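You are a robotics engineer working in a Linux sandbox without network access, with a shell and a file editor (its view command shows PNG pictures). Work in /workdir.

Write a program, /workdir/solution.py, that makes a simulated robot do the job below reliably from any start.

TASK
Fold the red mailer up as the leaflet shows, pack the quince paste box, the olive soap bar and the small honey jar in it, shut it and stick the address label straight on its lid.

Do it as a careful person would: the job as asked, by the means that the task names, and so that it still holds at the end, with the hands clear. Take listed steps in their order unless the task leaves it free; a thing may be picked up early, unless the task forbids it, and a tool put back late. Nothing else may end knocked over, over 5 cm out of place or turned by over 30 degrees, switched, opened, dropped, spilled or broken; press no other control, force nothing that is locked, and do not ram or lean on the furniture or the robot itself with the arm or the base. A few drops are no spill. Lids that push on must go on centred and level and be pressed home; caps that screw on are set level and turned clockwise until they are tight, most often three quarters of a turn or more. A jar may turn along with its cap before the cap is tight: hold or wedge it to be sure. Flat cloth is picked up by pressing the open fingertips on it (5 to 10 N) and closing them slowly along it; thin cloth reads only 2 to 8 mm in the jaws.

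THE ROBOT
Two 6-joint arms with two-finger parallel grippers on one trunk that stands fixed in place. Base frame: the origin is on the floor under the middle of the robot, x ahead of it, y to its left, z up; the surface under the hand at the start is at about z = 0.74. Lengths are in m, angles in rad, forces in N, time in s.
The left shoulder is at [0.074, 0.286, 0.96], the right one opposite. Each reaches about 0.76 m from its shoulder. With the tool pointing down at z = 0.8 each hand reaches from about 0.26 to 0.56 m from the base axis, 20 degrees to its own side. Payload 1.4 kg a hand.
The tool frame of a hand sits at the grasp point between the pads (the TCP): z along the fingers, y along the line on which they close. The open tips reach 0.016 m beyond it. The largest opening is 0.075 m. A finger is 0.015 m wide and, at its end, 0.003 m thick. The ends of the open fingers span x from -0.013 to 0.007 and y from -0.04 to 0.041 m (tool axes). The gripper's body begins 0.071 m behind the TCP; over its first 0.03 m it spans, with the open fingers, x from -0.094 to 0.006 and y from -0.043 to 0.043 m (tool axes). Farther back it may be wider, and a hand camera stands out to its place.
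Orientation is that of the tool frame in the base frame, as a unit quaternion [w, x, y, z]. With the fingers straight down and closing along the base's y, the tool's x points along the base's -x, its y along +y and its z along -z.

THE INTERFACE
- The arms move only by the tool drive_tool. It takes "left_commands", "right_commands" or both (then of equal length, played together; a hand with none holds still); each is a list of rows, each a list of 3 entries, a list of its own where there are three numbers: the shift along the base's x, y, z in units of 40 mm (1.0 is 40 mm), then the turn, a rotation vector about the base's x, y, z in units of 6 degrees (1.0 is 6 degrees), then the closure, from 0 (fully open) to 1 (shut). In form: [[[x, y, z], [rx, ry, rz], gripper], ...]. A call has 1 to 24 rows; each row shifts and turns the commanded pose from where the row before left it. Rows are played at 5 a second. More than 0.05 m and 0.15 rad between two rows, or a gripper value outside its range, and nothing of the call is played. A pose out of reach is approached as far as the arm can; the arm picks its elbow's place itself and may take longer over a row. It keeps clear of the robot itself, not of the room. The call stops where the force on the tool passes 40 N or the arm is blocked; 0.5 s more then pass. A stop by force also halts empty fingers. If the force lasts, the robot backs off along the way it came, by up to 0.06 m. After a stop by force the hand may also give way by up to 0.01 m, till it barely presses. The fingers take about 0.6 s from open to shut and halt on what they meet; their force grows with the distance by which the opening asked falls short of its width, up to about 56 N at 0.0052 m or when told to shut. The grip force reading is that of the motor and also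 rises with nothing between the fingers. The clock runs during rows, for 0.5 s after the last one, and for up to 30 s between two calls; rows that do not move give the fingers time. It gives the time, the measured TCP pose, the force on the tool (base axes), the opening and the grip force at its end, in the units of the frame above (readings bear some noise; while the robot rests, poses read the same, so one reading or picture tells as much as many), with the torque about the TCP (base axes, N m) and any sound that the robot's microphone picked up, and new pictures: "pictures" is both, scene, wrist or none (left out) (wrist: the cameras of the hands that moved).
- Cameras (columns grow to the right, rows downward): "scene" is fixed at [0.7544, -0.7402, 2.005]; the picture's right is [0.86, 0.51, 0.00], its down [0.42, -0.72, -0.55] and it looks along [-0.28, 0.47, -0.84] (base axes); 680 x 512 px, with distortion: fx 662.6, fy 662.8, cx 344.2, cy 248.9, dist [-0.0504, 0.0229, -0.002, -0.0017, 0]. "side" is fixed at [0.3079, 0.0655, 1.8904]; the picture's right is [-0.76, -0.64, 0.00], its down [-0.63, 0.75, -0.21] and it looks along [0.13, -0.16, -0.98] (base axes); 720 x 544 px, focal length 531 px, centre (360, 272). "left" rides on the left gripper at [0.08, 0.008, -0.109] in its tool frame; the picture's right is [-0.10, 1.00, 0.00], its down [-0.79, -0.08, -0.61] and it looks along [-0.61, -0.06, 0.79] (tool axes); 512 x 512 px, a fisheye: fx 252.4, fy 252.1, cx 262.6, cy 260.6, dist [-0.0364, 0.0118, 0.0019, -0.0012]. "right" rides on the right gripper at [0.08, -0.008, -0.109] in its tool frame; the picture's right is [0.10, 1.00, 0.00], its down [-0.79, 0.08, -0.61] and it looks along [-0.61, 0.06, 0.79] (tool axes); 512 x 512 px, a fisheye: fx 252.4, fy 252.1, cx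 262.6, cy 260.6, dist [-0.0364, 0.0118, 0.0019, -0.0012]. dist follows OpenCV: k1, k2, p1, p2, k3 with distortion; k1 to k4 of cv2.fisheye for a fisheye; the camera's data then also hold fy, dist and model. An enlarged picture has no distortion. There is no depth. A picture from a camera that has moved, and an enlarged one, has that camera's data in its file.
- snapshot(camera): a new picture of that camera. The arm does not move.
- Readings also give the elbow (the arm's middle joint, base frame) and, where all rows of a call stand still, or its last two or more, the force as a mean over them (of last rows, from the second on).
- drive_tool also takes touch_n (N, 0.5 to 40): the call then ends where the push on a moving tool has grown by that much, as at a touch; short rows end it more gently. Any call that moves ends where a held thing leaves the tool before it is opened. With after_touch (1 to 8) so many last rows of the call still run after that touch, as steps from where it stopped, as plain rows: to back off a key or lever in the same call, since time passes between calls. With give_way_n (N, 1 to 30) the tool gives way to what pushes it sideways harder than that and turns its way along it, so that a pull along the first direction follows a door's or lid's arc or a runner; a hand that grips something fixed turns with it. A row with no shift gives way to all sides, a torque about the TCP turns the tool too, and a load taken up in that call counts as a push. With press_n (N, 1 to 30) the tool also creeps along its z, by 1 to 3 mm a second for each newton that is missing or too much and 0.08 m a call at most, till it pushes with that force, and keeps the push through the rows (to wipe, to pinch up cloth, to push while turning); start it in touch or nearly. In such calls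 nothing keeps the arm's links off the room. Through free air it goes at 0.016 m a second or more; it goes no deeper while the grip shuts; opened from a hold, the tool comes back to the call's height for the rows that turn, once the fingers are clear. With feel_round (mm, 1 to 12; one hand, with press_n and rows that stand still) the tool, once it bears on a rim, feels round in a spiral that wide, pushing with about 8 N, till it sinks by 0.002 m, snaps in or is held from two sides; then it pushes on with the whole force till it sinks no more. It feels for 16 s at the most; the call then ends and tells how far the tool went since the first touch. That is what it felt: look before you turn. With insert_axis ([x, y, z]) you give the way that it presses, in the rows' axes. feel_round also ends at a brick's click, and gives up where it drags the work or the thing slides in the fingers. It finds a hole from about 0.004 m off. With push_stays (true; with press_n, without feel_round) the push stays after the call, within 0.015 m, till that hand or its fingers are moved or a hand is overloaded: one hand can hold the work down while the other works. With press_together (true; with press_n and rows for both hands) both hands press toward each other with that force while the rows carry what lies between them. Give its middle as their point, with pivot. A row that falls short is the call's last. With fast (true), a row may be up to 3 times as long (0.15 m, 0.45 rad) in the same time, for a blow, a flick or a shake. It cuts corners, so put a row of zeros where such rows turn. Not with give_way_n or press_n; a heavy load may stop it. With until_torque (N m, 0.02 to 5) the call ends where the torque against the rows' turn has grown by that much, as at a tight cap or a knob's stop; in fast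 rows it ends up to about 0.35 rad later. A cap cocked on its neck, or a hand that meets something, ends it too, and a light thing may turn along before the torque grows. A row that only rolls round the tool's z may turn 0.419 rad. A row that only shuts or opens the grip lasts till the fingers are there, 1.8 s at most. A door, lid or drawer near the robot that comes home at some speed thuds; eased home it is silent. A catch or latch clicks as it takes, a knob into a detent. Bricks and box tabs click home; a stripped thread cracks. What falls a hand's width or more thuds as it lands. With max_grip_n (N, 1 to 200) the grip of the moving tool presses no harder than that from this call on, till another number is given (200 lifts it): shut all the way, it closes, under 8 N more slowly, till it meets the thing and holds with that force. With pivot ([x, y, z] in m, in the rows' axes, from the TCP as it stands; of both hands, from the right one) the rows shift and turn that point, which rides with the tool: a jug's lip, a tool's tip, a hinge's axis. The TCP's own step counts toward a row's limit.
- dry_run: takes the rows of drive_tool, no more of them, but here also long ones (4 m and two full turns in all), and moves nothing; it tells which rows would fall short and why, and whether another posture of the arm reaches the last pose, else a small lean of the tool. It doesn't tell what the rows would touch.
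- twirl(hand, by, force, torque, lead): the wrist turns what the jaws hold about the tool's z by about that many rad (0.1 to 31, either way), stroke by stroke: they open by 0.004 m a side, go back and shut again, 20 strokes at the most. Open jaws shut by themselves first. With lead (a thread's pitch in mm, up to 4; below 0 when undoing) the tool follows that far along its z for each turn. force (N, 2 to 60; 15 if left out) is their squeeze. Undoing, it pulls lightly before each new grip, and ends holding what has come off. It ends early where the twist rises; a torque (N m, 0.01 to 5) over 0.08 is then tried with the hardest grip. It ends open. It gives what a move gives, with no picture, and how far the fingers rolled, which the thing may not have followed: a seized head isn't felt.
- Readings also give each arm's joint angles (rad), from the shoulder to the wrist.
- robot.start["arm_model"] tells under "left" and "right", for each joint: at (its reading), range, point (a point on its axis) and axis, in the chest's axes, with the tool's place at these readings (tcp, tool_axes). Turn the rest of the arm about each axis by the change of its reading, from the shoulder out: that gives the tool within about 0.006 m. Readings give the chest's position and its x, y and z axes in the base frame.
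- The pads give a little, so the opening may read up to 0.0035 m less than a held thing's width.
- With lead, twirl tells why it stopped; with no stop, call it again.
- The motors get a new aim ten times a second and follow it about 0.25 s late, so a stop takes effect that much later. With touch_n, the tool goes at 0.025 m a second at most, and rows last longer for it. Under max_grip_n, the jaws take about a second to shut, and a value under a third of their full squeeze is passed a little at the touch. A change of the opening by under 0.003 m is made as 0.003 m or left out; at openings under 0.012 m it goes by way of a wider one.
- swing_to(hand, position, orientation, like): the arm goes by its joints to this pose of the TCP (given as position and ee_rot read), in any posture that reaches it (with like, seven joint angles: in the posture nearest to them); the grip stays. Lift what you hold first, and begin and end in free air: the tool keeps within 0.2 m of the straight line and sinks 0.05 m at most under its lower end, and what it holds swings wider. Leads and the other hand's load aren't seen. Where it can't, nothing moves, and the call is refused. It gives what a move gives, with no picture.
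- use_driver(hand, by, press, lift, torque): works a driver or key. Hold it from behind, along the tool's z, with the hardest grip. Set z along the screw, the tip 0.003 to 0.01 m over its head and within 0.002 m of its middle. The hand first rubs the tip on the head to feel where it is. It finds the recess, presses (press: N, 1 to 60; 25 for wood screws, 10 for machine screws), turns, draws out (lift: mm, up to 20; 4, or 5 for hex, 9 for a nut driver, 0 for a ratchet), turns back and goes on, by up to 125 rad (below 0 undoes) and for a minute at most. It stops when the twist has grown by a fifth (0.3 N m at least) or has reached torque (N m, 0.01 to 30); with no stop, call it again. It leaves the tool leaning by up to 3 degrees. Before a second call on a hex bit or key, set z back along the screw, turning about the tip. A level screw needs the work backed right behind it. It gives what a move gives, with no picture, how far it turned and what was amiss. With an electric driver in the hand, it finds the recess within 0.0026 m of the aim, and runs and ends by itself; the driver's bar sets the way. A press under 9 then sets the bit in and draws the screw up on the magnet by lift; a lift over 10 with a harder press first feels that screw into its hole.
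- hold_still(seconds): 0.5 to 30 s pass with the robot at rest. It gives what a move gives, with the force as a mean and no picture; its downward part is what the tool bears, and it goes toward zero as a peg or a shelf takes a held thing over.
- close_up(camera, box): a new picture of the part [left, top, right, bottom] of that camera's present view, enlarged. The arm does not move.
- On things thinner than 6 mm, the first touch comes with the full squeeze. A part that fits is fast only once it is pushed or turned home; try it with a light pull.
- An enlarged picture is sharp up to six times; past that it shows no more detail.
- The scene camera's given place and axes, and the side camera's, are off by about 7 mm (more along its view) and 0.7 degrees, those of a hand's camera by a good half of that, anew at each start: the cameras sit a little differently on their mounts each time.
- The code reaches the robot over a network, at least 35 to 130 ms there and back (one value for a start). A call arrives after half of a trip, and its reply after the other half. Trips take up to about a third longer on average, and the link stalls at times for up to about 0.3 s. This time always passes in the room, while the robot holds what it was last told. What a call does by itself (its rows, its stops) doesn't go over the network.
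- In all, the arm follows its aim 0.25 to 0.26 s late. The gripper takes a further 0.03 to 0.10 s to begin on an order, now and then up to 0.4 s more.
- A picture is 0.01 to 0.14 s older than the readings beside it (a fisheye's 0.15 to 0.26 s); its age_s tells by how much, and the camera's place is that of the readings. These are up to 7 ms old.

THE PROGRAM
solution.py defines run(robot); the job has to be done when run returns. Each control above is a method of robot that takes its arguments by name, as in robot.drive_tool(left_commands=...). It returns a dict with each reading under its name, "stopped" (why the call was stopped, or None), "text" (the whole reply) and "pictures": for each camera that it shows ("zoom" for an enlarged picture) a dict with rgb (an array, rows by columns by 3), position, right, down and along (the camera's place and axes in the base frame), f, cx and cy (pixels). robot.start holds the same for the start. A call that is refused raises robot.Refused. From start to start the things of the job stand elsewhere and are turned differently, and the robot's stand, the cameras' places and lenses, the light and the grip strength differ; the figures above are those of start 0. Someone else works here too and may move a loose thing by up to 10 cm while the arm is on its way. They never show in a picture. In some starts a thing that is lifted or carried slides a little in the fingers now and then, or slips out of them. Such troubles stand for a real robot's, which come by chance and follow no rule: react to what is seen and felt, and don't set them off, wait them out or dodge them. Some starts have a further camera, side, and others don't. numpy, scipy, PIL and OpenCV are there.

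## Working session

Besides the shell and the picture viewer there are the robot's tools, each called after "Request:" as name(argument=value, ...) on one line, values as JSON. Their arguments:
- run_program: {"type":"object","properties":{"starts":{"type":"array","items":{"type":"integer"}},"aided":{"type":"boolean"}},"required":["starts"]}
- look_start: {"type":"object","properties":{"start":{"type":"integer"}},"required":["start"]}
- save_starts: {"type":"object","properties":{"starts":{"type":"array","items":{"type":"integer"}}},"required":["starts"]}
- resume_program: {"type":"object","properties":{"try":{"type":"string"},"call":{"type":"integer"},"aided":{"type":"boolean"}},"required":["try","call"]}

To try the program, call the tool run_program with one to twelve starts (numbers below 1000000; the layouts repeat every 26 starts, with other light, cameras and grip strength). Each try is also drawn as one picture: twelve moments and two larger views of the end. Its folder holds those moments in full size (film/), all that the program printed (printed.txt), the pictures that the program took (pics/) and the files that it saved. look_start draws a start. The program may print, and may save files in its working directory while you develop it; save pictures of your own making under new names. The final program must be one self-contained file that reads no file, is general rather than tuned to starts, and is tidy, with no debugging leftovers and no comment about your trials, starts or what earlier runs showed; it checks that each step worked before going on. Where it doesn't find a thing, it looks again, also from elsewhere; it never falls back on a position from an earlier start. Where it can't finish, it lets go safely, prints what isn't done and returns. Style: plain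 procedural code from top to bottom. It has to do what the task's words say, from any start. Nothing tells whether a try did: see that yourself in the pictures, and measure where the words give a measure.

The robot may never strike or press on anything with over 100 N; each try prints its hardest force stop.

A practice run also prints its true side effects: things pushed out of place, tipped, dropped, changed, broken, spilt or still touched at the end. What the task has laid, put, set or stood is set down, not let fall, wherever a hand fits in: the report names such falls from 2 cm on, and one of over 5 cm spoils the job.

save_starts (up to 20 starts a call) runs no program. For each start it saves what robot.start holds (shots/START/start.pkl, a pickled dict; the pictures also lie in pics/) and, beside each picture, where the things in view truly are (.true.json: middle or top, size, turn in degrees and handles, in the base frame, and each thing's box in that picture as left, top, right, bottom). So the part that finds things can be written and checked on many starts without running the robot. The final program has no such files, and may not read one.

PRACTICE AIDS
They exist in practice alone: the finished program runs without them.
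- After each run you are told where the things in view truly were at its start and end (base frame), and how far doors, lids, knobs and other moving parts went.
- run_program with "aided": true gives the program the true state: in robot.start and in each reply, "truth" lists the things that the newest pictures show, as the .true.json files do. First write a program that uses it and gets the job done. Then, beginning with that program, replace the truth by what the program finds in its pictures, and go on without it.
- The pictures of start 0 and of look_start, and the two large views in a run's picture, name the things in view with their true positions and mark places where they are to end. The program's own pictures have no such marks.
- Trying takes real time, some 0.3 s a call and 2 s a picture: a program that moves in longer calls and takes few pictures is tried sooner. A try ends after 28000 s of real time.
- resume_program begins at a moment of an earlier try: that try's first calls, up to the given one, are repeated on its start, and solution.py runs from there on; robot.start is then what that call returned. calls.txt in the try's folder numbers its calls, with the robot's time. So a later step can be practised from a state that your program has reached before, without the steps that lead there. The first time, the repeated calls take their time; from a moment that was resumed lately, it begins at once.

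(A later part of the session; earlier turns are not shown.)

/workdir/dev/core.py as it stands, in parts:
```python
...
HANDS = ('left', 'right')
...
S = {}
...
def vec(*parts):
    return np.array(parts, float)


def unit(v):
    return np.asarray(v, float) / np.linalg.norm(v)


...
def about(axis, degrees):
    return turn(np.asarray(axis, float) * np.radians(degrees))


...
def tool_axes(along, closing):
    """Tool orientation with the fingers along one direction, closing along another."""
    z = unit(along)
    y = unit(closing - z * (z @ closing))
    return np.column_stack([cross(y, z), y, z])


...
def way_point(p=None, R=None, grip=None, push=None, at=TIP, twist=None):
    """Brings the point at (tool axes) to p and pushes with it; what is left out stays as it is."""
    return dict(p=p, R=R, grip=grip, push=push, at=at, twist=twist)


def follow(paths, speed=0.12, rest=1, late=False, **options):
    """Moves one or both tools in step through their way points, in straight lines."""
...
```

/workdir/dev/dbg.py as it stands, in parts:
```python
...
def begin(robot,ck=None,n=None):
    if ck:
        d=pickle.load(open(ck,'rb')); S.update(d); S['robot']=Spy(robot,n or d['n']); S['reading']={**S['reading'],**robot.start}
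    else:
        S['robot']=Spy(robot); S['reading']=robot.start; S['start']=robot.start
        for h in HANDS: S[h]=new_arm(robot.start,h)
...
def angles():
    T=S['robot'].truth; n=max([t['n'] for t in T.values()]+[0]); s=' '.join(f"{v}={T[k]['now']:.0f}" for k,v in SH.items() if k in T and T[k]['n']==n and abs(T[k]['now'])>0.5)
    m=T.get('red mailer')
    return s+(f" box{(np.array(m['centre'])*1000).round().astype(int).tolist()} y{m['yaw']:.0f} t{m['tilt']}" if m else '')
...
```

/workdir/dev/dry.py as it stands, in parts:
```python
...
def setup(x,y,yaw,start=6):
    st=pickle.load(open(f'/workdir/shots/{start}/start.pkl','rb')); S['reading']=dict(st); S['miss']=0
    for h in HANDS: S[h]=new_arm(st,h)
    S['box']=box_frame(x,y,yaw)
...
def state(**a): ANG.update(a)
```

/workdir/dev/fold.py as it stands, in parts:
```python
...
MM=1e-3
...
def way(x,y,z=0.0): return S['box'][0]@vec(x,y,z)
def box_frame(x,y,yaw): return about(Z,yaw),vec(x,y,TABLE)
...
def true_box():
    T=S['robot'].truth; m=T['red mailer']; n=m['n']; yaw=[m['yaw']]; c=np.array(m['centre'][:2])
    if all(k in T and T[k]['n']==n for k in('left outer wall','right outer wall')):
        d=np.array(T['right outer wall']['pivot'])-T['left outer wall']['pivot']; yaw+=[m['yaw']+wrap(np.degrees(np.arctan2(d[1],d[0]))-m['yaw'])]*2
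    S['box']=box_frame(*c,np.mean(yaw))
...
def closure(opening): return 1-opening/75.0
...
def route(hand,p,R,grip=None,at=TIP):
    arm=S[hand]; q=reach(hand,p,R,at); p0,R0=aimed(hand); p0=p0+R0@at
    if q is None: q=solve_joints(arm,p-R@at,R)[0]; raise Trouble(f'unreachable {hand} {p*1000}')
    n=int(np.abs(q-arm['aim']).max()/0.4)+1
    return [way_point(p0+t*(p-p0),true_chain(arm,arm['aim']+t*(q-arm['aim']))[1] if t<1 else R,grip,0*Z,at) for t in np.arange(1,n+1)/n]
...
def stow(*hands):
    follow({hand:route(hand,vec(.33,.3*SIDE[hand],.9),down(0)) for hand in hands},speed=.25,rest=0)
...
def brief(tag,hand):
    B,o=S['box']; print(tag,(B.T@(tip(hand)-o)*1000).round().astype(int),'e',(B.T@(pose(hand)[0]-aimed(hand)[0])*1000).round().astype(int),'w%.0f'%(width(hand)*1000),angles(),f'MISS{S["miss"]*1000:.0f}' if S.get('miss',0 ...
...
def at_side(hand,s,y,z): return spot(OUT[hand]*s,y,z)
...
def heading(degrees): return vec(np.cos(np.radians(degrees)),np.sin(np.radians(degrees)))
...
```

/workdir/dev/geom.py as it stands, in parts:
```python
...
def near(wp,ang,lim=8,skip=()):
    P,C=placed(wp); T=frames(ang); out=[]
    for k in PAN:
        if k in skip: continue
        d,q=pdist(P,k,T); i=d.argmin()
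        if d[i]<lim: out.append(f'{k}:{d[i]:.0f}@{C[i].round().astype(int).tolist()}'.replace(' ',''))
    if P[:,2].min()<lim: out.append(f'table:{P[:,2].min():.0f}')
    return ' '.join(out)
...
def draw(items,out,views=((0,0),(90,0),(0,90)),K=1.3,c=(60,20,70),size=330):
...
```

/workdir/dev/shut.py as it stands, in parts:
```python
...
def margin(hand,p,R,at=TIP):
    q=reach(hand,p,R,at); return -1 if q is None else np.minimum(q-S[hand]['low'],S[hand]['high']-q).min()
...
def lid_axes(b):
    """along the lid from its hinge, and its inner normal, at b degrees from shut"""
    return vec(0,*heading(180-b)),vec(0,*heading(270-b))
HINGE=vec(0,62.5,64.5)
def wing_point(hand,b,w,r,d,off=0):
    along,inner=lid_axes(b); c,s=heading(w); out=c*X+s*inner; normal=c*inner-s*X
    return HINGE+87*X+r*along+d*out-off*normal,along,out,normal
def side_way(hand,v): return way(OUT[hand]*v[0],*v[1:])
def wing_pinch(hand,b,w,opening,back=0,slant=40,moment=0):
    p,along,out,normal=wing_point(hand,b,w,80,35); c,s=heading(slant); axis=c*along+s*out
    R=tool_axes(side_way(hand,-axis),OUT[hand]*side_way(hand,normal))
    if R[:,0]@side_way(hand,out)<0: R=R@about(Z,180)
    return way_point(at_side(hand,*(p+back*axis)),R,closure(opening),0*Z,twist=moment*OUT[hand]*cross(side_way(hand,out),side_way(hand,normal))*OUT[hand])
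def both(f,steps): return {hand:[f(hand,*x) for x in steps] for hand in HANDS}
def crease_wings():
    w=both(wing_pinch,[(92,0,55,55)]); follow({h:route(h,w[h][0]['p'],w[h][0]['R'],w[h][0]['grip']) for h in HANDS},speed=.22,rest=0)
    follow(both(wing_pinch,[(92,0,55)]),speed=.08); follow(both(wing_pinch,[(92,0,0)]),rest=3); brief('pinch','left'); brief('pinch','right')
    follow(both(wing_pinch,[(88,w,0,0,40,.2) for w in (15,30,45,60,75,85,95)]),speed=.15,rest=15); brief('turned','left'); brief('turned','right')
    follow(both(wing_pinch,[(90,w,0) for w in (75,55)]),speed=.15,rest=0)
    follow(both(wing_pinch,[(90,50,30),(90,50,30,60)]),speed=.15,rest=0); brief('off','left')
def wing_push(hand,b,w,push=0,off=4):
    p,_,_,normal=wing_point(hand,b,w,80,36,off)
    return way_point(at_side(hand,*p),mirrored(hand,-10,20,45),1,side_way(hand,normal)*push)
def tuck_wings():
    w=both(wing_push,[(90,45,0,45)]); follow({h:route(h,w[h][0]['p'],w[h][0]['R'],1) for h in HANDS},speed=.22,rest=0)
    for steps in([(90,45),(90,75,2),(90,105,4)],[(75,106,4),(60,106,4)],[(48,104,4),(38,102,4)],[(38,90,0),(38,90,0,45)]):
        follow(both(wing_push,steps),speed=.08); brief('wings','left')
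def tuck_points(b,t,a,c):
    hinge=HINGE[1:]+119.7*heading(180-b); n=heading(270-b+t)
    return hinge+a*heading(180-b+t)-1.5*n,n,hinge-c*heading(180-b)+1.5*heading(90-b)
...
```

Request:
resume_program(try="060_start6", call=228, aided=true)

```text
start 6: the program ran to its end; ended at 580 s after 56 calls; force stops 0; side effects: fp box right dust is still touched; fp box left dust is still touched; picture: runs/061_start6/film.png
truly, at the start (base frame, m): red mailer middle [0.38, -0.051, 0.741], turned -84.0 degrees; quince paste box middle [0.555, 0.309, 0.749], turned 170.0 degrees; red mailer inside top [0.384, -0.051, 0.743], turned -84.0 degrees; olive soap bar middle [0.338, 0.341, 0.749], turned 68.0 degrees; small honey jar middle [0.404, -0.472, 0.759], turned -104.0 degrees; address label middle [0.532, -0.446, 0.815], turned -114.0 degrees; red mailer left front ear middle [0.276, 0.062, 0.741], turned to -0.0 degrees (shut 90.0, open 0.0); red mailer right inner wall middle [0.4, -0.249, 0.741], turned to 0.0 degrees (shut 90.0, open 0.0); red mailer right wall top middle [0.397, -0.215, 0.741], turned to 0.0 degrees (shut 90.0, open 0.0); red mailer right outer wall middle [0.393, -0.18, 0.741], turned to 0.0 degrees (shut 90.0, open 0.0); red mailer right front ear middle [0.301, -0.182, 0.741], turned to -0.0 degrees (shut 90.0, open 0.0); red mailer left outer wall middle [0.367, 0.078, 0.741], turned to 0.0 degrees (shut 90.0, open 0.0); red mailer left wall top middle [0.363, 0.113, 0.741], turned to 0.0 degrees (shut 90.0, open 0.0); red mailer left inner wall middle [0.36, 0.147, 0.741], turned to 0.0 degrees (shut 90.0, open 0.0); red mailer front wall middle [0.288, -0.06, 0.741], turned to 0.0 degrees (shut 90.0, open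 0.0); red mailer right back ear middle [0.484, -0.163, 0.741], turned to 0.0 degrees (shut 90.0, open 0.0)
truly, at the end (base frame, m): red mailer middle [0.403, 0.032, 0.741], turned -94.0 degrees; quince paste box middle [0.407, 0.075, 0.752], turned 177.0 degrees; red mailer inside top [0.407, 0.031, 0.743], turned -94.0 degrees; olive soap bar middle [0.382, 0.005, 0.752], turned -93.0 degrees; small honey jar middle [0.429, -0.013, 0.762], turned -81.0 degrees; address label middle [0.532, -0.446, 0.815], turned -114.0 degrees; red mailer right lid wing middle [0.433, -0.059, 0.865], turned to 86.9 degrees (shut 90.0, open 0.0); red mailer left lid wing middle [0.445, 0.116, 0.865], turned to 89.3 degrees (shut 90.0, open 0.0); red mailer right wall top middle [0.396, -0.063, 0.804], turned to 92.7 degrees (shut 90.0, open 0.0); red mailer left wall top middle [0.41, 0.127, 0.804], turned to 91.4 degrees (shut 90.0, open 0.0); red mailer lid middle [0.463, 0.027, 0.864], turned to 0.3 degrees (shut 90.0, open 0.0); red mailer tuck flap middle [0.455, 0.028, 0.951], turned to 13.0 degrees (shut 90.0, open 0.0); red mailer right inner wall middle [0.397, -0.06, 0.773], turned to 86.7 degrees (shut 90.0, open 0.0); red mailer right outer wall middle [0.396, -0.067, 0.773], turned to 89.6 degrees (shut 90.0, open 0.0); red mailer left inner wall middle [0.41, 0.123, 0.773], turned to 88.0 degrees (shut 90.0, open 0.0); red mailer left outer wall middle [0.41, 0.13, 0.773], turned to 89.6 degrees (shut 90.0, open 0.0)
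truly, parts that move: red mailer left front ear turns from 90 (shut) to 0 (open) degrees: -0 at the start, -0 to -0 on the way, -0 at the end; red mailer right inner wall turns from 90 (shut) to 0 (open) degrees: 0 at the start, 0 to 86.7 on the way, 86.7 at the end; red mailer right wall top turns from 90 (shut) to 0 (open) degrees: 0 at the start, 0 to 92.8 on the way, 92.7 at the end; red mailer right outer wall turns from 90 (shut) to 0 (open) degrees: 0 at the start, 0 to 89.6 on the way, 89.6 at the end; red mailer right front ear turns from 90 (shut) to 0 (open) degrees: -0 at the start, -0 to 89.5 on the way, 89.5 at the end; red mailer left outer wall turns from 90 (shut) to 0 (open) degrees: 0 at the start, 0 to 89.6 on the way, 89.6 at the end; red mailer left wall top turns from 90 (shut) to 0 (open) degrees: 0 at the start, 0 to 91.4 on the way, 91.4 at the end; red mailer left inner wall turns from 90 (shut) to 0 (open) degrees: 0 at the start, 0 to 88 on the way, 88 at the end
grip [-285  147    8] e [-2  0  0] w44 B=89 rf=90 LO=90 LT=91 LI=88 RO=90 RT=93 RI=87 box[410, 26, 741] y-90 t0 
set [-45   3   9] e [-2 -4 -2] w44 F=90 B=89 rf=90 LO=90 LT=91 LI=88 RO=90 RI=87 lid=-7 box[409, 27, 741] y-91 t0 
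grip [-309  -81    5] e [ 2 -3 -1] w42 F=90 rf=90 LO=90 LT=91 LI=88 RO=90 RT=93 RI=87 box[407, 31, 741] y-92 t0 
set [ 31 -19   8] e [ 1 -1  0] w42 F=90 B=90 rf=90 LO=90 LT=91 LI=88 RO=90 RT=93 RI=87 lid=-7 box[406, 30, 741] y-93 t0 
grip [504  27  16] e [ 1 -4 -3] w36 F=89 B=90 LO=90 LT=91 LI=88 RT=93 lid=-8 tk=13 box[402, 30, 741] y-93 t0 
set [41 28 19] e [ 5 -3 -3] w36 F=89 B=90 rf=90 LO=90 LI=88 RO=90 RT=93 RI=87 lid=-8 box[402, 30, 741] y-93 t0 
quince paste box [-44.2   2.7  12. ] 178.0 0
olive soap bar [ 27.9 -16.6  12. ] -92.0 0
small honey jar [42.5 30.2 22. ] -80.0 0
== ck l call 280 t=566.5 real=106
pinch [-121   65  144] e [ 1 -1  0] w2 LO=90 LT=91 LI=88 RO=90 RT=93 RI=87 lid=-2 tk=13 box[401, 31, 742] y-93 t0 
pinch [123  64 139] e [ 1 -1 -5] w2 LO=90 LT=91 LI=88 RO=90 RT=93 RI=87 lid=-2 tk=13 box[401, 31, 742] y-93 t0 
  !! call 284 stopped stopped in row 20 (left hand): the arm was blocked (arm near the other arm); the commanded pose is now the measured one
  ~~ call 284 stops so far: 1
  File "solution.py", line 11, in run
    crease_wings(); true_box(); ck('m'); tuck_wings(); ck('n')
    ~~~~~~~~~~~~^^
  File "/workdir/dev/shut.py", line 37, in crease_wings
    follow(both(wing_pinch,[(88,w,0,0,40,.2) for w in (15,30,45,60,75,85,95)]),speed=.15,rest=15); brief('turned','left'); brief('turned','right')
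    ~~~~~~^^^^^^^^^^^^^^^^^^^^^^^^^^^^^^^^^^^^^^^^^^^^^^^^^^^^^^^^^^^^^^^^^^^^^^^^^^^^^^^^^^^^^^^
 Balked('the arm was held up')
== ck z call 284 t=579.8 real=137
```

```bash
cd /workdir; sed -i "s/for w in (15,30,45,60,75,85,95)\]),speed=.15,rest=15)/for w in (15,30,45,60,72,82)]),speed=.15,rest=15)/; s/for w in (75,55)\]/for w in (65,48)]/; s/(90,50,30),(90,50,30,60)/(90,45,30),(90,45,30,60)/" dev/shut.py; cat > solution.py <<'EOF'
import sys
sys.path.insert(0,'/workdir/dev')
from shut import *
@main
def run(robot):
    begin(robot,'/workdir/runs/061_start6/ck_l.pkl'); true_box()
    crease_wings(); true_box(); ck('m'); tuck_wings(); ck('n')
EOF
```

```text
(no output)
```

Request:
resume_program(try="061_start6", call=280, aided=true)

```text
start 6: the program ran to its end; ended at 597 s after 12 calls; force stops 0; side effects: none; picture: runs/062_start6/film.png
truly, at the start (base frame, m): red mailer middle [0.38, -0.051, 0.741], turned -84.0 degrees; quince paste box middle [0.555, 0.309, 0.749], turned 170.0 degrees; red mailer inside top [0.384, -0.051, 0.743], turned -84.0 degrees; olive soap bar middle [0.338, 0.341, 0.749], turned 68.0 degrees; small honey jar middle [0.404, -0.472, 0.759], turned -104.0 degrees; address label middle [0.532, -0.446, 0.815], turned -114.0 degrees; red mailer left front ear middle [0.276, 0.062, 0.741], turned to -0.0 degrees (shut 90.0, open 0.0); red mailer right inner wall middle [0.4, -0.249, 0.741], turned to 0.0 degrees (shut 90.0, open 0.0); red mailer right wall top middle [0.397, -0.215, 0.741], turned to 0.0 degrees (shut 90.0, open 0.0); red mailer right outer wall middle [0.393, -0.18, 0.741], turned to 0.0 degrees (shut 90.0, open 0.0); red mailer right front ear middle [0.301, -0.182, 0.741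], turned to -0.0 degrees (shut 90.0, open 0.0); red mailer left outer wall middle [0.367, 0.078, 0.741], turned to 0.0 degrees (shut 90.0, open 0.0); red mailer left wall top middle [0.363, 0.113, 0.741], turned to 0.0 degrees (shut 90.0, open 0.0); red mailer left inner wall middle [0.36, 0.147, 0.741], turned to 0.0 degrees (shut 90.0, open 0.0); red mailer front wall middle [0.288, -0.06, 0.741], turned to 0.0 degrees (shut 90.0, open 0.0); red mailer right back ear middle [0.484, -0.163, 0.741], turned to 0.0 degrees (shut 90.0, open 0.0)
truly, at the end (base frame, m): red mailer middle [0.397, 0.033, 0.741], turned -95.0 degrees; quince paste box middle [0.402, 0.076, 0.752], turned 176.0 degrees; red mailer inside top [0.401, 0.032, 0.743], turned -95.0 degrees; olive soap bar middle [0.376, 0.006, 0.752], turned -94.0 degrees; small honey jar middle [0.426, -0.012, 0.762], turned -85.0 degrees; address label middle [0.532, -0.446, 0.815], turned -114.0 degrees; red mailer left wall top middle [0.405, 0.128, 0.804], turned to 91.3 degrees (shut 90.0, open 0.0); red mailer right wall top middle [0.389, -0.062, 0.804], turned to 92.7 degrees (shut 90.0, open 0.0); red mailer left front ear middle [0.37, 0.13, 0.772], turned to 89.5 degrees (shut 90.0, open 0.0); red mailer right front ear middle [0.355, -0.059, 0.772], turned to 89.5 degrees (shut 90.0, open 0.0); red mailer left outer wall middle [0.405, 0.131, 0.773], turned to 89.6 degrees (shut 90.0, open 0.0); red mailer right outer wall middle [0.389, -0.065, 0.773], turned to 89.6 degrees (shut 90.0, open 0.0); red mailer left inner wall middle [0.404, 0.124, 0.773], turned to 88.0 degrees (shut 90.0, open 0.0); red mailer right inner wall middle [0.39, -0.058, 0.773], turned to 86.7 degrees (shut 90.0, open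 0.0); red mailer left lid wing middle [0.457, 0.129, 0.867], turned to 54.7 degrees (shut 90.0, open 0.0); red mailer right lid wing middle [0.44, -0.071, 0.868], turned to 56.5 degrees (shut 90.0, open 0.0)
truly, parts that move: red mailer left front ear turns from 90 (shut) to 0 (open) degrees: -0 at the start, -0 to 89.5 on the way, 89.5 at the end; red mailer right inner wall turns from 90 (shut) to 0 (open) degrees: 0 at the start, 0 to 86.7 on the way, 86.7 at the end; red mailer right wall top turns from 90 (shut) to 0 (open) degrees: 0 at the start, 0 to 92.8 on the way, 92.7 at the end; red mailer right outer wall turns from 90 (shut) to 0 (open) degrees: 0 at the start, 0 to 89.6 on the way, 89.6 at the end; red mailer right front ear turns from 90 (shut) to 0 (open) degrees: -0 at the start, -0 to 89.5 on the way, 89.5 at the end; red mailer left outer wall turns from 90 (shut) to 0 (open) degrees: 0 at the start, 0 to 89.6 on the way, 89.6 at the end; red mailer left wall top turns from 90 (shut) to 0 (open) degrees: 0 at the start, 0 to 91.4 on the way, 91.3 at the end; red mailer left inner wall turns from 90 (shut) to 0 (open) degrees: 0 at the start, 0 to 88 on the way, 88 at the end
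pinch [-121   64  142] e [ 1 -1 -2] w2 LO=90 LT=91 LI=88 RO=90 RT=93 RI=87 lid=-3 rw=1 tk=13 box[401, 30, 741] y-93 t0 
pinch [123  65 141] e [ 1  0 -4] w2 LO=90 LT=91 LI=88 RO=90 RT=93 RI=87 lid=-3 rw=1 tk=13 box[401, 30, 741] y-93 t0 
turned [-92  23 141] e [ 0 -2 -2] w2 LO=90 LT=91 LI=88 RO=90 RT=93 RI=87 lw=83 rw=81 tk=13 box[400, 32, 741] y-93 t0 
turned [ 90  23 140] e [-2 -2 -3] w2 LO=90 LT=91 LI=88 RO=90 RT=93 RI=87 lw=83 rw=81 tk=13 box[400, 32, 741] y-93 t0 
off [-138   15  199] e [1 5 8] w30 LO=90 LT=91 LI=88 RO=90 RT=93 RI=87 lid=-5 lw=46 rw=45 tk=13 box[401, 32, 741] y-94 t0 
== ck m call 287 t=586.5 real=45
wings [-74  25 149] e [ 7 -1  4] w0 LO=90 LT=91 LI=88 RO=90 RT=93 RI=87 lid=-10 lw=109 rw=112 tk=13 box[396, 33, 743] y-94 t1 
wings [-71  -7 125] e [10  1  8] w0 lf=90 LO=90 LT=91 LI=88 RO=90 RT=93 RI=87 lid=-7 lw=55 rw=56 box[397, 33, 741] y-95 t0 
wings [-73 -26  90] e [10 -3  4] w0 lf=90 rf=90 LO=90 LT=91 LI=88 RO=90 RT=93 RI=87 lw=55 rw=56 box[397, 33, 741] y-95 t0 
wings [-133  -21   86] e [-1  1  1] w0 lf=90 rf=90 LO=90 LT=91 LI=88 RO=90 RT=93 RI=87 lw=55 rw=56 box[397, 33, 741] y-95 t0 
== ck n call 292 t=596.5 real=57
== ck z call 292 t=596.5 real=57
```

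```bash
cd /workdir; python - <<'EOF'
s=open('dev/shut.py').read()
a=s.index('def wing_push'); b=s.index('def tuck_points')
s=s[:a]+'''def wing_fork(hand,b,w,push=0,off=0,r=72,d=38,slant=45):
    p,along,_,normal=wing_point(hand,b,w,r,d,1.5+off); inner=lid_axes(b)[1]
    gap=-22*X-(d+3)*inner+np.interp(b,[45,90],[-8,10])*along
    R=tool_axes(side_way(hand,unit(gap)*(unit(gap)@(X*np.tan(np.radians(slant))+Z))-X*np.tan(np.radians(slant))-Z),side_way(hand,gap))
    side=1
    if R[2,0]<0: R=R@about(Z,180); side=-1
    opening=np.linalg.norm(gap)
    return way_point(at_side(hand,*p),R,closure(opening),side_way(hand,normal*push+inner*push*.4),vec(.006,-side*(opening/2+1)*MM,.014))
def tuck_wings():
    w=both(wing_fork,[(94,45,0,50)]); follow({h:route(h,w[h][0]['p'],w[h][0]['R'],w[h][0]['grip'],w[h][0]['at']) for h in HANDS},speed=.22,rest=0)
    for steps in([(94,45),(92,70,1),(88,95,2.5)],[(75,98,2.5),(62,98,2.5)],[(48,97,2.5),(36,95,2.5)],[(36,90,0),(36,90,0,45)]):
        follow(both(wing_fork,steps),speed=.08); brief('wings','left'); brief('wings','right')
'''+s[b:]
open('dev/shut.py','w').write(s)
EOF
cat > dev/d4.py <<'EOF'
from dry import *
import shut, geom
from shut import *
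setup(.41,.03,-90); base=dict(F=90,B=90,tk=13,lf=90,lb=90,rf=90,rb=90,LO=90,LT=90,LI=90,RO=90,RT=90,RI=90)
items=[]
for b,w,off in[(94,45,50),(94,45,0),(92,70,0),(88,95,0),(62,98,0),(48,97,0),(36,95,0),(36,90,45)]:
    ang=dict(base,lid=90-b,lw=w,rw=w); S['box']=box_frame(.41,.03,-90)
    m=[np.degrees(margin(h,*[wing_fork(h,b,w,0,off)[k] for k in('p','R','at')])) for h in HANDS]
    S['box']=box_frame(0,0,0); wp=wing_fork('right',b,w,0,off); print(b,w,np.round(m),geom.near(wp,ang)); items.append(([wp],ang))
geom.draw(items[1::2],'/workdir/pics/g.png',c=(90,20,150),K=.9,size=300)
EOF
cd dev; python d4.py
```

```text
94 45 [-57. -57.] 
94 45 [10. 16.] rw:0@[6,-27,14]
92 70 [17. 23.] lid:6@[6,24,14] rw:0@[6,-24,14]
88 95 [24. 30.] lid:3@[6,24,14] rw:-1@[6,-24,14]
62 98 [45. 46.] lid:3@[6,23,14] rw:-1@[6,-23,14]
48 97 [43. 45.] lid:3@[6,24,14] rw:-1@[6,-24,14]
36 95 [40. 42.] lid:3@[6,24,14] rw:-1@[6,-24,14] RO:5@[-9,-27,13] RT:2@[-9,-27,14] RI:3@[-9,-27,14]
36 90 [39. 40.] 
```

View /workdir/pics/g.png

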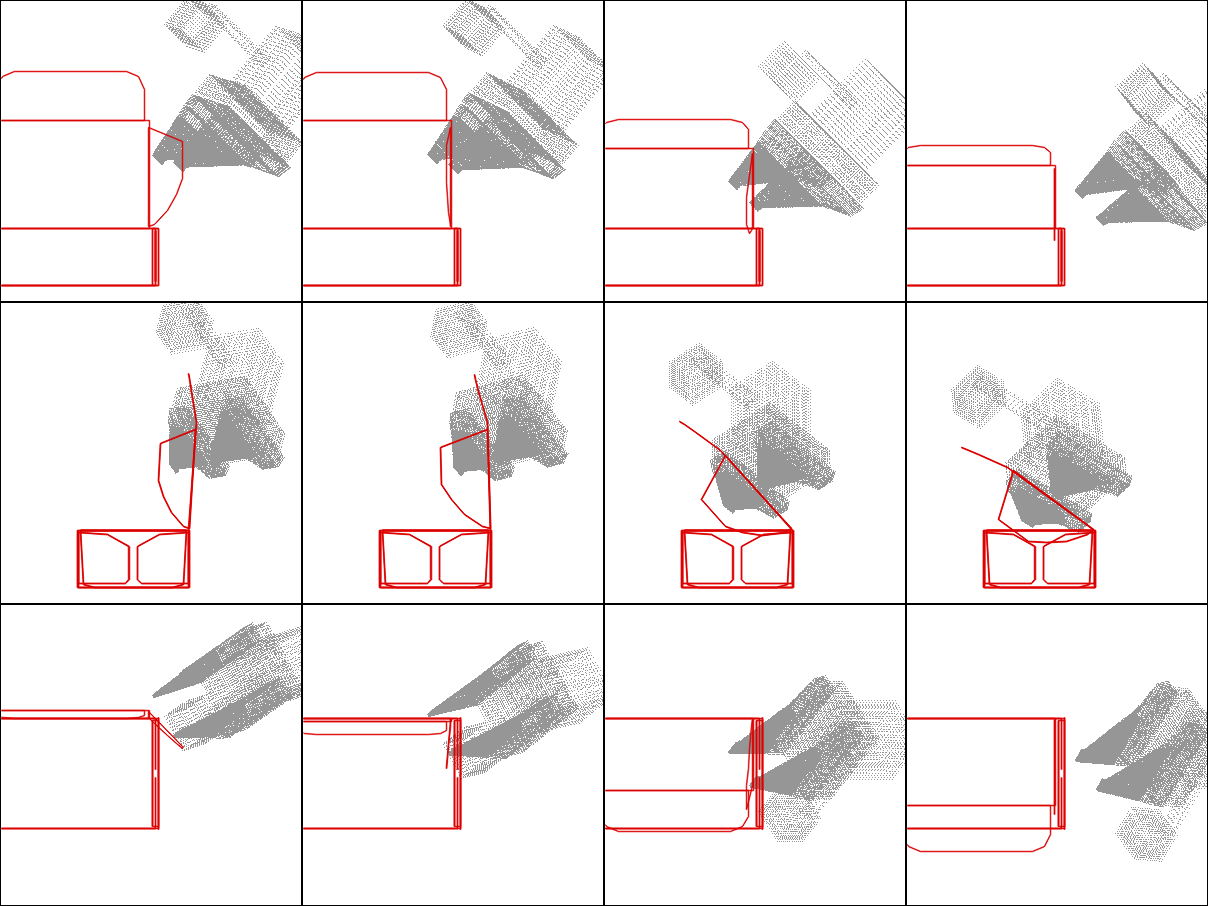

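```bash
cd /workdir; python - <<'EOF'
s=open('dev/shut.py').read()
s=s.replace("p,along,_,normal=wing_point(hand,b,w,r,d,1.5+off); inner=lid_axes(b)[1]","p,along,_,normal=wing_point(hand,b,w,np.interp(b,[36,60],[85,72]),d,1.5); inner=lid_axes(b)[1]; p=p+off*X")
s=s.replace("gap=-22*X-(d+3)*inner+np.interp(b,[45,90],[-8,10])*along","gap=-np.interp(w,[60,90],[10,20])*X-(d+3)*inner+np.interp(b,[45,90],[-8,14])*along")
s=s.replace("def wing_fork(hand,b,w,push=0,off=0,r=72,d=38,slant=45)","def wing_fork(hand,b,w,push=0,off=0,d=38,slant=45)")
s=s.replace("(94,45,0,50)","(94,45,0,35)")
open('dev/shut.py','w').write(s)
EOF
cd dev; sed -i 's/(94,45,50)/(94,45,35)/; s/box_frame(.41,.03,-90)/box_frame(.42,.03,-90)/' d4.py; python d4.py; cd ..; cat > solution.py <<'EOF'
import sys
sys.path.insert(0,'/workdir/dev')
from shut import *
@main
def run(robot):
    begin(robot,'/workdir/runs/062_start6/ck_m.pkl'); true_box()
    tuck_wings(); true_box(); ck('n')
    S['robot'].hold_still(seconds=4); print(angles())
EOF
```

```text
94 45 [30. 40.] 
94 45 [36. 36.] rw:-0@[6,-25,14]
92 70 [36. 38.] lid:6@[6,23,14] rw:0@[6,-26,14]
88 95 [32. 39.] lid:3@[6,24,14] rw:-1@[6,-24,14]
62 98 [43. 45.] lid:3@[6,23,14] rw:-1@[6,-23,14]
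48 97 [42. 44.] lid:3@[6,23,14] rw:-1@[6,-23,14]
36 95 [38. 41.] lid:3@[6,23,14] rw:-1@[6,-23,14]
36 90 [37. 39.] 
```

Request:
resume_program(try="062_start6", call=287, aided=true)

```text
start 6: the program ran to its end; ended at 607 s after 7 calls; force stops 0; side effects: none; picture: runs/063_start6/film.png
truly, at the start (base frame, m): red mailer middle [0.38, -0.051, 0.741], turned -84.0 degrees; quince paste box middle [0.555, 0.309, 0.749], turned 170.0 degrees; red mailer inside top [0.384, -0.051, 0.743], turned -84.0 degrees; olive soap bar middle [0.338, 0.341, 0.749], turned 68.0 degrees; small honey jar middle [0.404, -0.472, 0.759], turned -104.0 degrees; address label middle [0.532, -0.446, 0.815], turned -114.0 degrees; red mailer left front ear middle [0.276, 0.062, 0.741], turned to -0.0 degrees (shut 90.0, open 0.0); red mailer right inner wall middle [0.4, -0.249, 0.741], turned to 0.0 degrees (shut 90.0, open 0.0); red mailer right wall top middle [0.397, -0.215, 0.741], turned to 0.0 degrees (shut 90.0, open 0.0); red mailer right outer wall middle [0.393, -0.18, 0.741], turned to 0.0 degrees (shut 90.0, open 0.0); red mailer right front ear middle [0.301, -0.182, 0.741], turned to -0.0 degrees (shut 90.0, open 0.0); red mailer left outer wall middle [0.367, 0.078, 0.741], turned to 0.0 degrees (shut 90.0, open 0.0); red mailer left wall top middle [0.363, 0.113, 0.741], turned to 0.0 degrees (shut 90.0, open 0.0); red mailer left inner wall middle [0.36, 0.147, 0.741], turned to 0.0 degrees (shut 90.0, open 0.0); red mailer front wall middle [0.288, -0.06, 0.741], turned to 0.0 degrees (shut 90.0, open 0.0); red mailer right back ear middle [0.484, -0.163, 0.741], turned to 0.0 degrees (shut 90.0, open 0.0)
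truly, at the end (base frame, m): red mailer middle [0.306, 0.047, 0.741], turned -92.0 degrees; quince paste box middle [0.312, 0.091, 0.752], turned 178.0 degrees; red mailer inside top [0.31, 0.047, 0.743], turned -92.0 degrees; olive soap bar middle [0.285, 0.019, 0.752], turned -92.0 degrees; small honey jar middle [0.34, 0.002, 0.762], turned -82.0 degrees; address label middle [0.532, -0.446, 0.815], turned -114.0 degrees; red mailer right lid wing middle [0.342, -0.058, 0.865], turned to 44.7 degrees (shut 90.0, open 0.0); red mailer left lid wing middle [0.351, 0.149, 0.865], turned to 45.2 degrees (shut 90.0, open 0.0); red mailer left back ear middle [0.343, 0.14, 0.771], turned to 89.6 degrees (shut 90.0, open 0.0); red mailer right wall top middle [0.302, -0.048, 0.804], turned to 92.6 degrees (shut 90.0, open 0.0); red mailer left wall top middle [0.31, 0.142, 0.804], turned to 91.3 degrees (shut 90.0, open 0.0); red mailer right outer wall middle [0.302, -0.052, 0.773], turned to 89.6 degrees (shut 90.0, open 0.0); red mailer right inner wall middle [0.302, -0.044, 0.773], turned to 86.7 degrees (shut 90.0, open 0.0); red mailer left outer wall middle [0.31, 0.145, 0.773], turned to 89.6 degrees (shut 90.0, open 0.0); red mailer left inner wall middle [0.31, 0.138, 0.773], turned to 88.0 degrees (shut 90.0, open 0.0); red mailer lid middle [0.363, 0.044, 0.864], turned to 1.7 degrees (shut 90.0, open 0.0)
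truly, parts that move: red mailer left front ear turns from 90 (shut) to 0 (open) degrees: -0 at the start, -0 to -0 on the way, -0 at the end; red mailer right inner wall turns from 90 (shut) to 0 (open) degrees: 0 at the start, 0 to 86.7 on the way, 86.7 at the end; red mailer right wall top turns from 90 (shut) to 0 (open) degrees: 0 at the start, 0 to 92.7 on the way, 92.6 at the end; red mailer right outer wall turns from 90 (shut) to 0 (open) degrees: 0 at the start, 0 to 89.6 on the way, 89.6 at the end; red mailer right front ear turns from 90 (shut) to 0 (open) degrees: -0 at the start, -0 to 89.5 on the way, 89.5 at the end; red mailer left outer wall turns from 90 (shut) to 0 (open) degrees: 0 at the start, 0 to 89.6 on the way, 89.6 at the end; red mailer left wall top turns from 90 (shut) to 0 (open) degrees: 0 at the start, 0 to 91.4 on the way, 91.3 at the end; red mailer left inner wall turns from 90 (shut) to 0 (open) degrees: 0 at the start, 0 to 88 on the way, 88 at the end
wings [-71  43 143] e [ 8 -4  5] w47 B=91 LO=90 LT=91 LI=88 RO=90 RT=93 RI=87 lid=-2 lw=46 rw=45 tk=13 box[356, 42, 741] y-94 t0 
wings [ 75  46 143] e [-5 -1  5] w47 B=91 LO=90 LT=91 LI=88 RO=90 RT=93 RI=87 lid=-2 lw=46 rw=45 tk=13 box[356, 42, 741] y-94 t0 
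wings [-70  14 117] e [ 7 -4  1] w47 B=91 LO=90 LT=91 LI=88 RO=90 RT=93 RI=87 lid=5 lw=45 rw=45 tk=13 box[335, 44, 741] y-93 t0 
wings [ 74  18 120] e [-3 -1  4] w47 B=91 LO=90 LT=91 LI=88 RO=90 RT=93 RI=87 lid=5 lw=45 rw=45 tk=13 box[335, 44, 741] y-93 t0 
wings [-74 -12  93] e [ 4 -5 -1] w47 B=91 rf=90 LO=90 LT=91 LI=88 RO=90 RT=93 RI=87 lid=2 lw=45 rw=45 box[306, 47, 741] y-92 t0 
wings [ 76 -11  94] e [-2 -4 -1] w47 B=91 rf=90 LO=90 LT=91 LI=88 RO=90 RT=93 RI=87 lid=2 lw=45 rw=45 box[306, 47, 741] y-92 t0 
wings [-127   -6   94] e [0 1 0] w47 B=91 rf=90 LO=90 LT=91 LI=88 RO=90 RT=93 RI=87 lid=2 lw=45 rw=45 box[306, 47, 741] y-92 t0 
wings [128 -10  91] e [ 1 -3 -4] w47 B=91 rf=90 LO=90 LT=91 LI=88 RO=90 RT=93 RI=87 lid=2 lw=45 rw=45 box[306, 47, 741] y-92 t0 
== ck n call 293 t=602.0 real=18
B=91 rf=90 LO=90 LT=91 LI=88 RO=90 RT=93 RI=87 lid=2 lw=45 rw=45 box[306, 47, 741] y-92 t0
== ck z call 294 t=602.0 real=20
```

```bash
cd /workdir
python - <<'EOF'
s=open('dev/shut.py').read()
s+='''def tuck_pinch(hand,b,t,opening,back=0,slant=60,flip=1,moment=0,press=0,a=38,x=55):
    hinge=HINGE+119.7*lid_axes(b)[0]; out,normal=lid_axes(b-t); c,s=heading(slant); axis=c*out+s*X
    R=tool_axes(side_way(hand,-axis),side_way(hand,normal))
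    if flip*R[:,0]@side_way(hand,s*out-c*X)<0: R=R@about(Z,180)
    return way_point(at_side(hand,*(hinge+a*out+x*X+back*axis)),R,closure(opening),-press*Z,twist=moment*way(1,0))
'''
open('dev/shut.py','w').write(s)
EOF
cat > dev/d5.py <<'EOF'
from dry import *
import shut, geom
from shut import *
setup(.41,.03,-90); base=dict(F=90,B=90,tk=13,lf=90,lb=90,rf=90,rb=90,LO=90,LT=90,LI=90,RO=90,RT=90,RI=90,lw=60,rw=60)
for flip in(1,-1):
  for slant in(30,45,60,75,90):
    r=[]
    for b,t,back in[(95,13,50),(95,13,0),(92,40,0),(90,70,0),(90,90,0),(90,105,0),(65,70,0),(78,57,50)]:
        S['box']=box_frame(.41,.03,-90); w=tuck_pinch('left',b,t,0,back,slant,flip); m=margin('left',w['p'],w['R'],w['at']); cam=w['p']+w['R']@(vec(.08,0,-.129))
        S['box']=box_frame(0,0,0); r.append(f"{np.degrees(m):.0f}"+(' cam' if cam[0]<.21 and cam[2]<.93 else '')+' '+geom.near(tuck_pinch('left',b,t,3,back,slant,flip),dict(base,lid=90-b,tk=t),lim=4,skip=['tk']))
    print(flip,slant,' | '.join(r))
EOF
cd dev; python d5.py
```

```text
1 30 18  | 14  | 15  | 21  | -57  | -57 lw:-1@[-45,14,-27] | -57  | 9 
1 45 24  | 17  | 18  | 23  | -57  | -57 lw:-1@[-36,14,-28] | -57  | 14 
1 60 28  | 18  | 20  | 24  | -57  | -57 lw:-1@[-25,15,-33] | -57  | 25 
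1 75 13  | 13  | 16  | 17  | 7 lw:1@[-37,12,-19] | -57 lw:-1@[-25,13,-25] | -57  | 10 
1 90 -57  | -57 lid:1@[-38,3,-20] lw:3@[-47,13,-28] | -57 lid:1@[-38,2,-20] lw:0@[-43,13,-24] | 3 lid:1@[-37,2,-19] lw:-1@[-39,12,-21] | 3 lid:0@[-37,2,-19] lw:-1@[-36,12,-20] | 3 lid:-1@[-36,11,-17] lw:-1@[-5,15,-35] | 3 lid:1@[-37,2,-19] lw:-1@[-39,12,-21] | -57 
-1 30 17  | 28  | 51  | 23  | -57  | -57  | -57  | 11 
-1 45 27  | 38  | 48  | 20  | -57  | -57  | -57  | 8 
-1 60 29  | 31  | 38  | 22  | -57  | -57  | -57  | 11 
-1 75 13  | 15  | 19  | 23  | -57  | -57 lw:-1@[6,-14,-40] | -57  | 14 
-1 90 -57  | 3  | 3  | 4  | 2 lw:3@[6,-15,-35] | 2 lw:-1@[2,-15,-34] | -57  | -57 
```

```bash
cd /workdir; python - <<'EOF'
s=open('dev/shut.py').read()
a=s.index('def crease_wings'); b=s.index('def wing_fork')
s=s[:a]+'''def go_to(points): follow({h:route(h,w['p'],w['R'],w['grip'],w['at']) for h,w in points.items()},speed=.22,rest=0)
def crease_wings():
    go_to({h:wing_pinch(h,92,0,55,55) for h in HANDS})
    follow(both(wing_pinch,[(92,0,55)]),speed=.08); follow(both(wing_pinch,[(92,0,0)]),rest=3); brief('pinch','left')
    follow(both(wing_pinch,[(88,w,0,0,40,.2) for w in (15,30,45,58)]),speed=.15,rest=0)
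    for hand in HANDS:
        follow({h:[wing_pinch(h,88,w,0,0,40,.2*(h==hand)) for w in ((70,85,102) if h==hand else (58,58,58))] for h in HANDS},speed=.15,rest=12); brief('turned',hand)
        follow({hand:[wing_pinch(hand,88,w,0) for w in (80,58)]},speed=.15,rest=0)
    follow(both(wing_pinch,[(90,58,30),(90,58,30,60)]),speed=.15,rest=0); brief('off','left')
    follow({h:[way_point(at_side(h,215,-20,190))] for h in HANDS},speed=.2,rest=0)
def crease_tuck():
    T=lambda *a,**k: tuck_pinch('left',*a,slant=70,**k)
    go_to({'left':T(92,13,50,75)}); follow({'left':[T(92,13,50)]},speed=.08); follow({'left':[T(92,13,0)]},rest=3); brief('pinch','left')
    follow({'left':[T(92,t,0,moment=.25,press=3) for t in(30,50,68,84)]},speed=.15,rest=12); brief('turned','left')
    follow({'left':[T(80,62,0,press=3),T(66,50,0,press=3)]},speed=.15,rest=8); brief('lowered','left')
    follow({'left':[T(82,48,0),T(82,48,30),T(82,48,30,70)]},speed=.15,rest=0); brief('off','left')
'''+s[b:]
a=s.index('def wing_fork'); b=s.index('def tuck_points')
s=s[:a]+'''def wing_fork(hand,b,w,r,d,push=0,off=0,behind=0,slant=45):
    p,along,_,normal=wing_point(hand,b,w,r,d,1.5); inner=lid_axes(b)[1]; p=p+off*X
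    gap=-np.interp(w,[60,90],[10,20])*X-(d+behind)*inner+np.interp(b,[45,90],[-8,14])*along
    R=tool_axes(side_way(hand,unit(gap)*(unit(gap)@(X*np.tan(np.radians(slant))+Z))-X*np.tan(np.radians(slant))-Z),side_way(hand,gap))
    side=1
    if R[2,0]<0: R=R@about(Z,180); side=-1
    opening=np.linalg.norm(gap)
    return way_point(at_side(hand,*p),R,closure(opening),side_way(hand,normal*push-along*push*.4),vec(.006,-side*(opening/2+1)*MM,.014))
def tuck_wings():
    go_to({h:wing_fork(h,85,58,86,40,0,35,18) for h in HANDS})
    for steps in([(85,58,86,40,0,0,18),(86,78,86,40,1,0,18),(85,93,85,40,2,0,16)],[(78,94,82,38,2,0,2),(62,95,76,35,2,0,2)],[(46,95,72,28,2,0,2),(30,92,72,18,1,0,2)],[(30,90,72,18,0,8,2),(36,90,72,18,0,45,2)]):
        follow(both(wing_fork,steps),speed=.07); brief('wings','left'); brief('wings','right')
'''+s[b:]
open('dev/shut.py','w').write(s)
EOF
cat > dev/d2.py <<'EOF'
from dry import *
import shut
from shut import *
for n in('brief','settle'): setattr(shut,n,lambda *a,**k:None)
setup(.405,.026,-90); state(F=90,B=90,lid=-3,tk=13,lf=90,lb=90,rf=90,rb=90,LO=90,LT=90,LI=90,RO=90,RT=90,RI=90); LIM[0]=14
stow(*HANDS); SKIP.update(['lw','rw'])
crease_wings(); SKIP.clear(); state(lw=58,rw=58); SKIP.add('tk'); crease_tuck(); SKIP.clear(); state(lid=7,tk=47); tuck_wings()
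EOF
cd dev; python d2.py | grep =
```

```text
crease_wings:40 l n8 tk=13#7@-84,-18,-50
crease_wings:40 r n8 tk=13#7@-84,18,-50
crease_tuck:47 l n12 lw=5#11@-38,10,-20
crease_tuck:48 l n3 lw=8#0@-42,11,-26
crease_tuck:49 l n7 lw=3#3@-51,28,-33
tuck_wings:61 l n7 lw=-1#4@1,36,2
tuck_wings:61 r n7 rw=-1#4@1,-36,2
tuck_wings:61 l n5 lid=-1#3@1,-31,-13 lw=-1#3@-12,-21,-4 tk=6#2@6,-25,-19
tuck_wings:61 r n5 lid=-1#2@4,22,-8 rw=-1#3@-15,-29,-5 tk=6#2@6,25,-19
tuck_wings:61 l n6 lid=4#0@-20,-27,-5 lw=-1#2@-13,-29,-25 LT=13#5@-7,16,14
tuck_wings:61 r n6 lid=4#0@-20,27,-7 rw=-1#0@-20,27,-7 RT=13#5@-7,-16,14
tuck_wings:61 l n4 lw=-1#2@0,-21,-1 LT=14#0@-7,16,14
tuck_wings:61 r n4 rw=-1#1@-13,21,-3
```

```bash
cd /workdir; cat > solution.py <<'EOF'
import sys
sys.path.insert(0,'/workdir/dev')
from shut import *
@main
def run(robot):
    begin(robot,'/workdir/runs/061_start6/ck_l.pkl'); true_box()
    crease_wings(); true_box(); ck('m'); crease_tuck(); true_box(); ck('n'); tuck_wings(); true_box(); ck('o')
    S['robot'].hold_still(seconds=4); print(angles())
EOF
```

```text
(no output)
```

Request:
resume_program(try="061_start6", call=280, aided=true)

```text
start 6: the program ran to its end; ended at 635 s after 24 calls; force stops 0; side effects: none; picture: runs/064_start6/film.png
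truly, at the start (base frame, m): red mailer middle [0.38, -0.051, 0.741], turned -84.0 degrees; quince paste box middle [0.555, 0.309, 0.749], turned 170.0 degrees; red mailer inside top [0.384, -0.051, 0.743], turned -84.0 degrees; olive soap bar middle [0.338, 0.341, 0.749], turned 68.0 degrees; small honey jar middle [0.404, -0.472, 0.759], turned -104.0 degrees; address label middle [0.532, -0.446, 0.815], turned -114.0 degrees; red mailer left front ear middle [0.276, 0.062, 0.741], turned to -0.0 degrees (shut 90.0, open 0.0); red mailer right inner wall middle [0.4, -0.249, 0.741], turned to 0.0 degrees (shut 90.0, open 0.0); red mailer right wall top middle [0.397, -0.215, 0.741], turned to 0.0 degrees (shut 90.0, open 0.0); red mailer right outer wall middle [0.393, -0.18, 0.741], turned to 0.0 degrees (shut 90.0, open 0.0); red mailer right front ear middle [0.301, -0.182, 0.741], turned to -0.0 degrees (shut 90.0, open 0.0); red mailer left outer wall middle [0.367, 0.078, 0.741], turned to 0.0 degrees (shut 90.0, open 0.0); red mailer left wall top middle [0.363, 0.113, 0.741], turned to 0.0 degrees (shut 90.0, open 0.0); red mailer left inner wall middle [0.36, 0.147, 0.741], turned to 0.0 degrees (shut 90.0, open 0.0); red mailer front wall middle [0.288, -0.06, 0.741], turned to 0.0 degrees (shut 90.0, open 0.0); red mailer right back ear middle [0.484, -0.163, 0.741], turned to 0.0 degrees (shut 90.0, open 0.0)
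truly, at the end (base frame, m): red mailer middle [0.345, 0.051, 0.741], turned -88.0 degrees; quince paste box middle [0.348, 0.096, 0.752], turned -179.0 degrees; red mailer inside top [0.349, 0.051, 0.743], turned -88.0 degrees; olive soap bar middle [0.328, 0.022, 0.752], turned -87.0 degrees; small honey jar middle [0.383, 0.009, 0.762], turned -79.0 degrees; address label middle [0.532, -0.446, 0.815], turned -114.0 degrees; red mailer left lid wing middle [0.372, 0.152, 0.861], turned to 56.0 degrees (shut 90.0, open 0.0); red mailer right lid wing middle [0.379, -0.048, 0.861], turned to 54.6 degrees (shut 90.0, open 0.0); red mailer right wall top middle [0.348, -0.044, 0.804], turned to 92.7 degrees (shut 90.0, open 0.0); red mailer left back ear middle [0.375, 0.147, 0.771], turned to 89.6 degrees (shut 90.0, open 0.0); red mailer left wall top middle [0.342, 0.146, 0.804], turned to 92.3 degrees (shut 90.0, open 0.0); red mailer right outer wall middle [0.348, -0.047, 0.773], turned to 89.6 degrees (shut 90.0, open 0.0); red mailer left outer wall middle [0.342, 0.15, 0.773], turned to 89.6 degrees (shut 90.0, open 0.0); red mailer left inner wall middle [0.342, 0.142, 0.773], turned to 87.1 degrees (shut 90.0, open 0.0); red mailer right inner wall middle [0.348, -0.04, 0.773], turned to 86.7 degrees (shut 90.0, open 0.0); red mailer lid middle [0.395, 0.053, 0.864], turned to 8.7 degrees (shut 90.0, open 0.0)
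truly, parts that move: red mailer left front ear turns from 90 (shut) to 0 (open) degrees: -0 at the start, -0 to -0 on the way, -0 at the end; red mailer right inner wall turns from 90 (shut) to 0 (open) degrees: 0 at the start, 0 to 86.7 on the way, 86.7 at the end; red mailer right wall top turns from 90 (shut) to 0 (open) degrees: 0 at the start, 0 to 92.7 on the way, 92.7 at the end; red mailer right outer wall turns from 90 (shut) to 0 (open) degrees: 0 at the start, 0 to 89.6 on the way, 89.6 at the end; red mailer right front ear turns from 90 (shut) to 0 (open) degrees: -0 at the start, -0 to 89.5 on the way, 89.5 at the end; red mailer left outer wall turns from 90 (shut) to 0 (open) degrees: 0 at the start, 0 to 89.6 on the way, 89.6 at the end; red mailer left wall top turns from 90 (shut) to 0 (open) degrees: 0 at the start, 0 to 92.3 on the way, 92.3 at the end; red mailer left inner wall turns from 90 (shut) to 0 (open) degrees: 0 at the start, 0 to 88 on the way, 87.1 at the end
pinch [-121   65  144] e [ 1 -1 -1] w2 B=90 rf=90 LO=90 LT=91 LI=88 RO=90 RT=93 RI=87 lid=-2 tk=13 box[402, 30, 741] y-93 t0 
turned [-78  25 143] e [ 1 -1  0] w2 B=91 rf=90 LO=90 LT=91 LI=88 RO=90 RT=93 RI=87 lw=103 rw=56 tk=11 box[401, 32, 742] y-95 t0 
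turned [ 77  24 142] e [-3 -1 -1] w2 B=91 rf=90 LO=90 LT=91 LI=88 RO=90 RT=93 RI=87 lw=59 rw=101 tk=12 box[402, 34, 742] y-94 t0 
off [-123    6  200] e [3 5 9] w30 F=90 rf=90 LO=90 LT=91 LI=88 RO=90 RT=93 RI=87 lid=-5 lw=56 rw=55 tk=13 box[401, 33, 741] y-94 t0 
== ck m call 290 t=594.4 real=62
pinch [-54  59 219] e [ 1  0 -3] w2 B=91 rf=90 LO=90 LT=91 LI=88 RO=90 RT=93 RI=87 lid=-4 lw=56 rw=55 tk=14 box[401, 33, 742] y-94 t0 
turned [-54  27 187] e [ 1 -2 -2] w2 F=90 B=91 rf=90 LO=90 LT=91 LI=88 RO=90 RT=93 lid=-1 lw=56 rw=55 tk=84 box[400, 33, 741] y-94 t0 
lowered [-54 -22 183] e [ 1  0 -2] w2 F=90 B=91 rf=90 LO=90 LT=92 LI=87 RO=90 RT=93 lid=22 lw=55 rw=54 tk=52 box[400, 34, 741] y-94 t0 
off [-122    2  218] e [-1  7  0] w30 B=91 rf=90 LO=90 LT=92 LI=87 RO=90 RT=93 RI=87 lid=7 lw=55 rw=54 tk=45 box[400, 33, 741] y-94 t0 
== ck n call 297 t=616.0 real=92
wings [-77  47 149] e [4 0 0] w60 B=91 LO=90 LT=92 LI=87 RO=90 RT=93 RI=87 lid=13 lw=56 rw=56 tk=45 box[375, 39, 741] y-93 t0 
wings [ 80  50 149] e [-2  3  0] w60 B=91 LO=90 LT=92 LI=87 RO=90 RT=93 RI=87 lid=13 lw=56 rw=56 tk=45 box[375, 39, 741] y-93 t0 
wings [-74  23 125] e [5 5 4] w42 B=91 LO=90 LT=92 LI=87 RO=90 RT=93 RI=87 lid=13 lw=56 rw=57 tk=44 box[355, 47, 741] y-91 t0 
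wings [ 77  20 117] e [-2  1 -3] w42 B=91 LO=90 LT=92 LI=87 RO=90 RT=93 RI=87 lid=13 lw=56 rw=57 tk=44 box[355, 47, 741] y-91 t0 
wings [-76  15  96] e [4 8 7] w31 B=91 rf=90 LO=90 LT=92 LI=87 RO=90 RT=93 RI=87 lid=10 lw=56 rw=56 box[348, 50, 741] y-89 t0 
wings [78  9 91] e [-3  2  3] w31 B=91 rf=90 LO=90 LT=92 LI=87 RO=90 RT=93 RI=87 lid=10 lw=56 rw=56 box[348, 50, 741] y-89 t0 
wings [-126   10   95] e [0 0 0] w31 B=91 rf=90 LO=90 LT=92 LI=87 RO=90 RT=93 RI=87 lid=9 lw=56 rw=55 box[345, 51, 741] y-88 t0 
wings [125   7  94] e [-1 -2 -1] w31 B=91 rf=90 LO=90 LT=92 LI=87 RO=90 RT=93 RI=87 lid=9 lw=56 rw=55 box[345, 51, 741] y-88 t0 
== ck o call 303 t=630.6 real=114
B=91 rf=90 LO=90 LT=92 LI=87 RO=90 RT=93 RI=87 lid=9 lw=56 rw=55 box[345, 51, 741] y-88 t0
== ck z call 304 t=630.6 real=116
```

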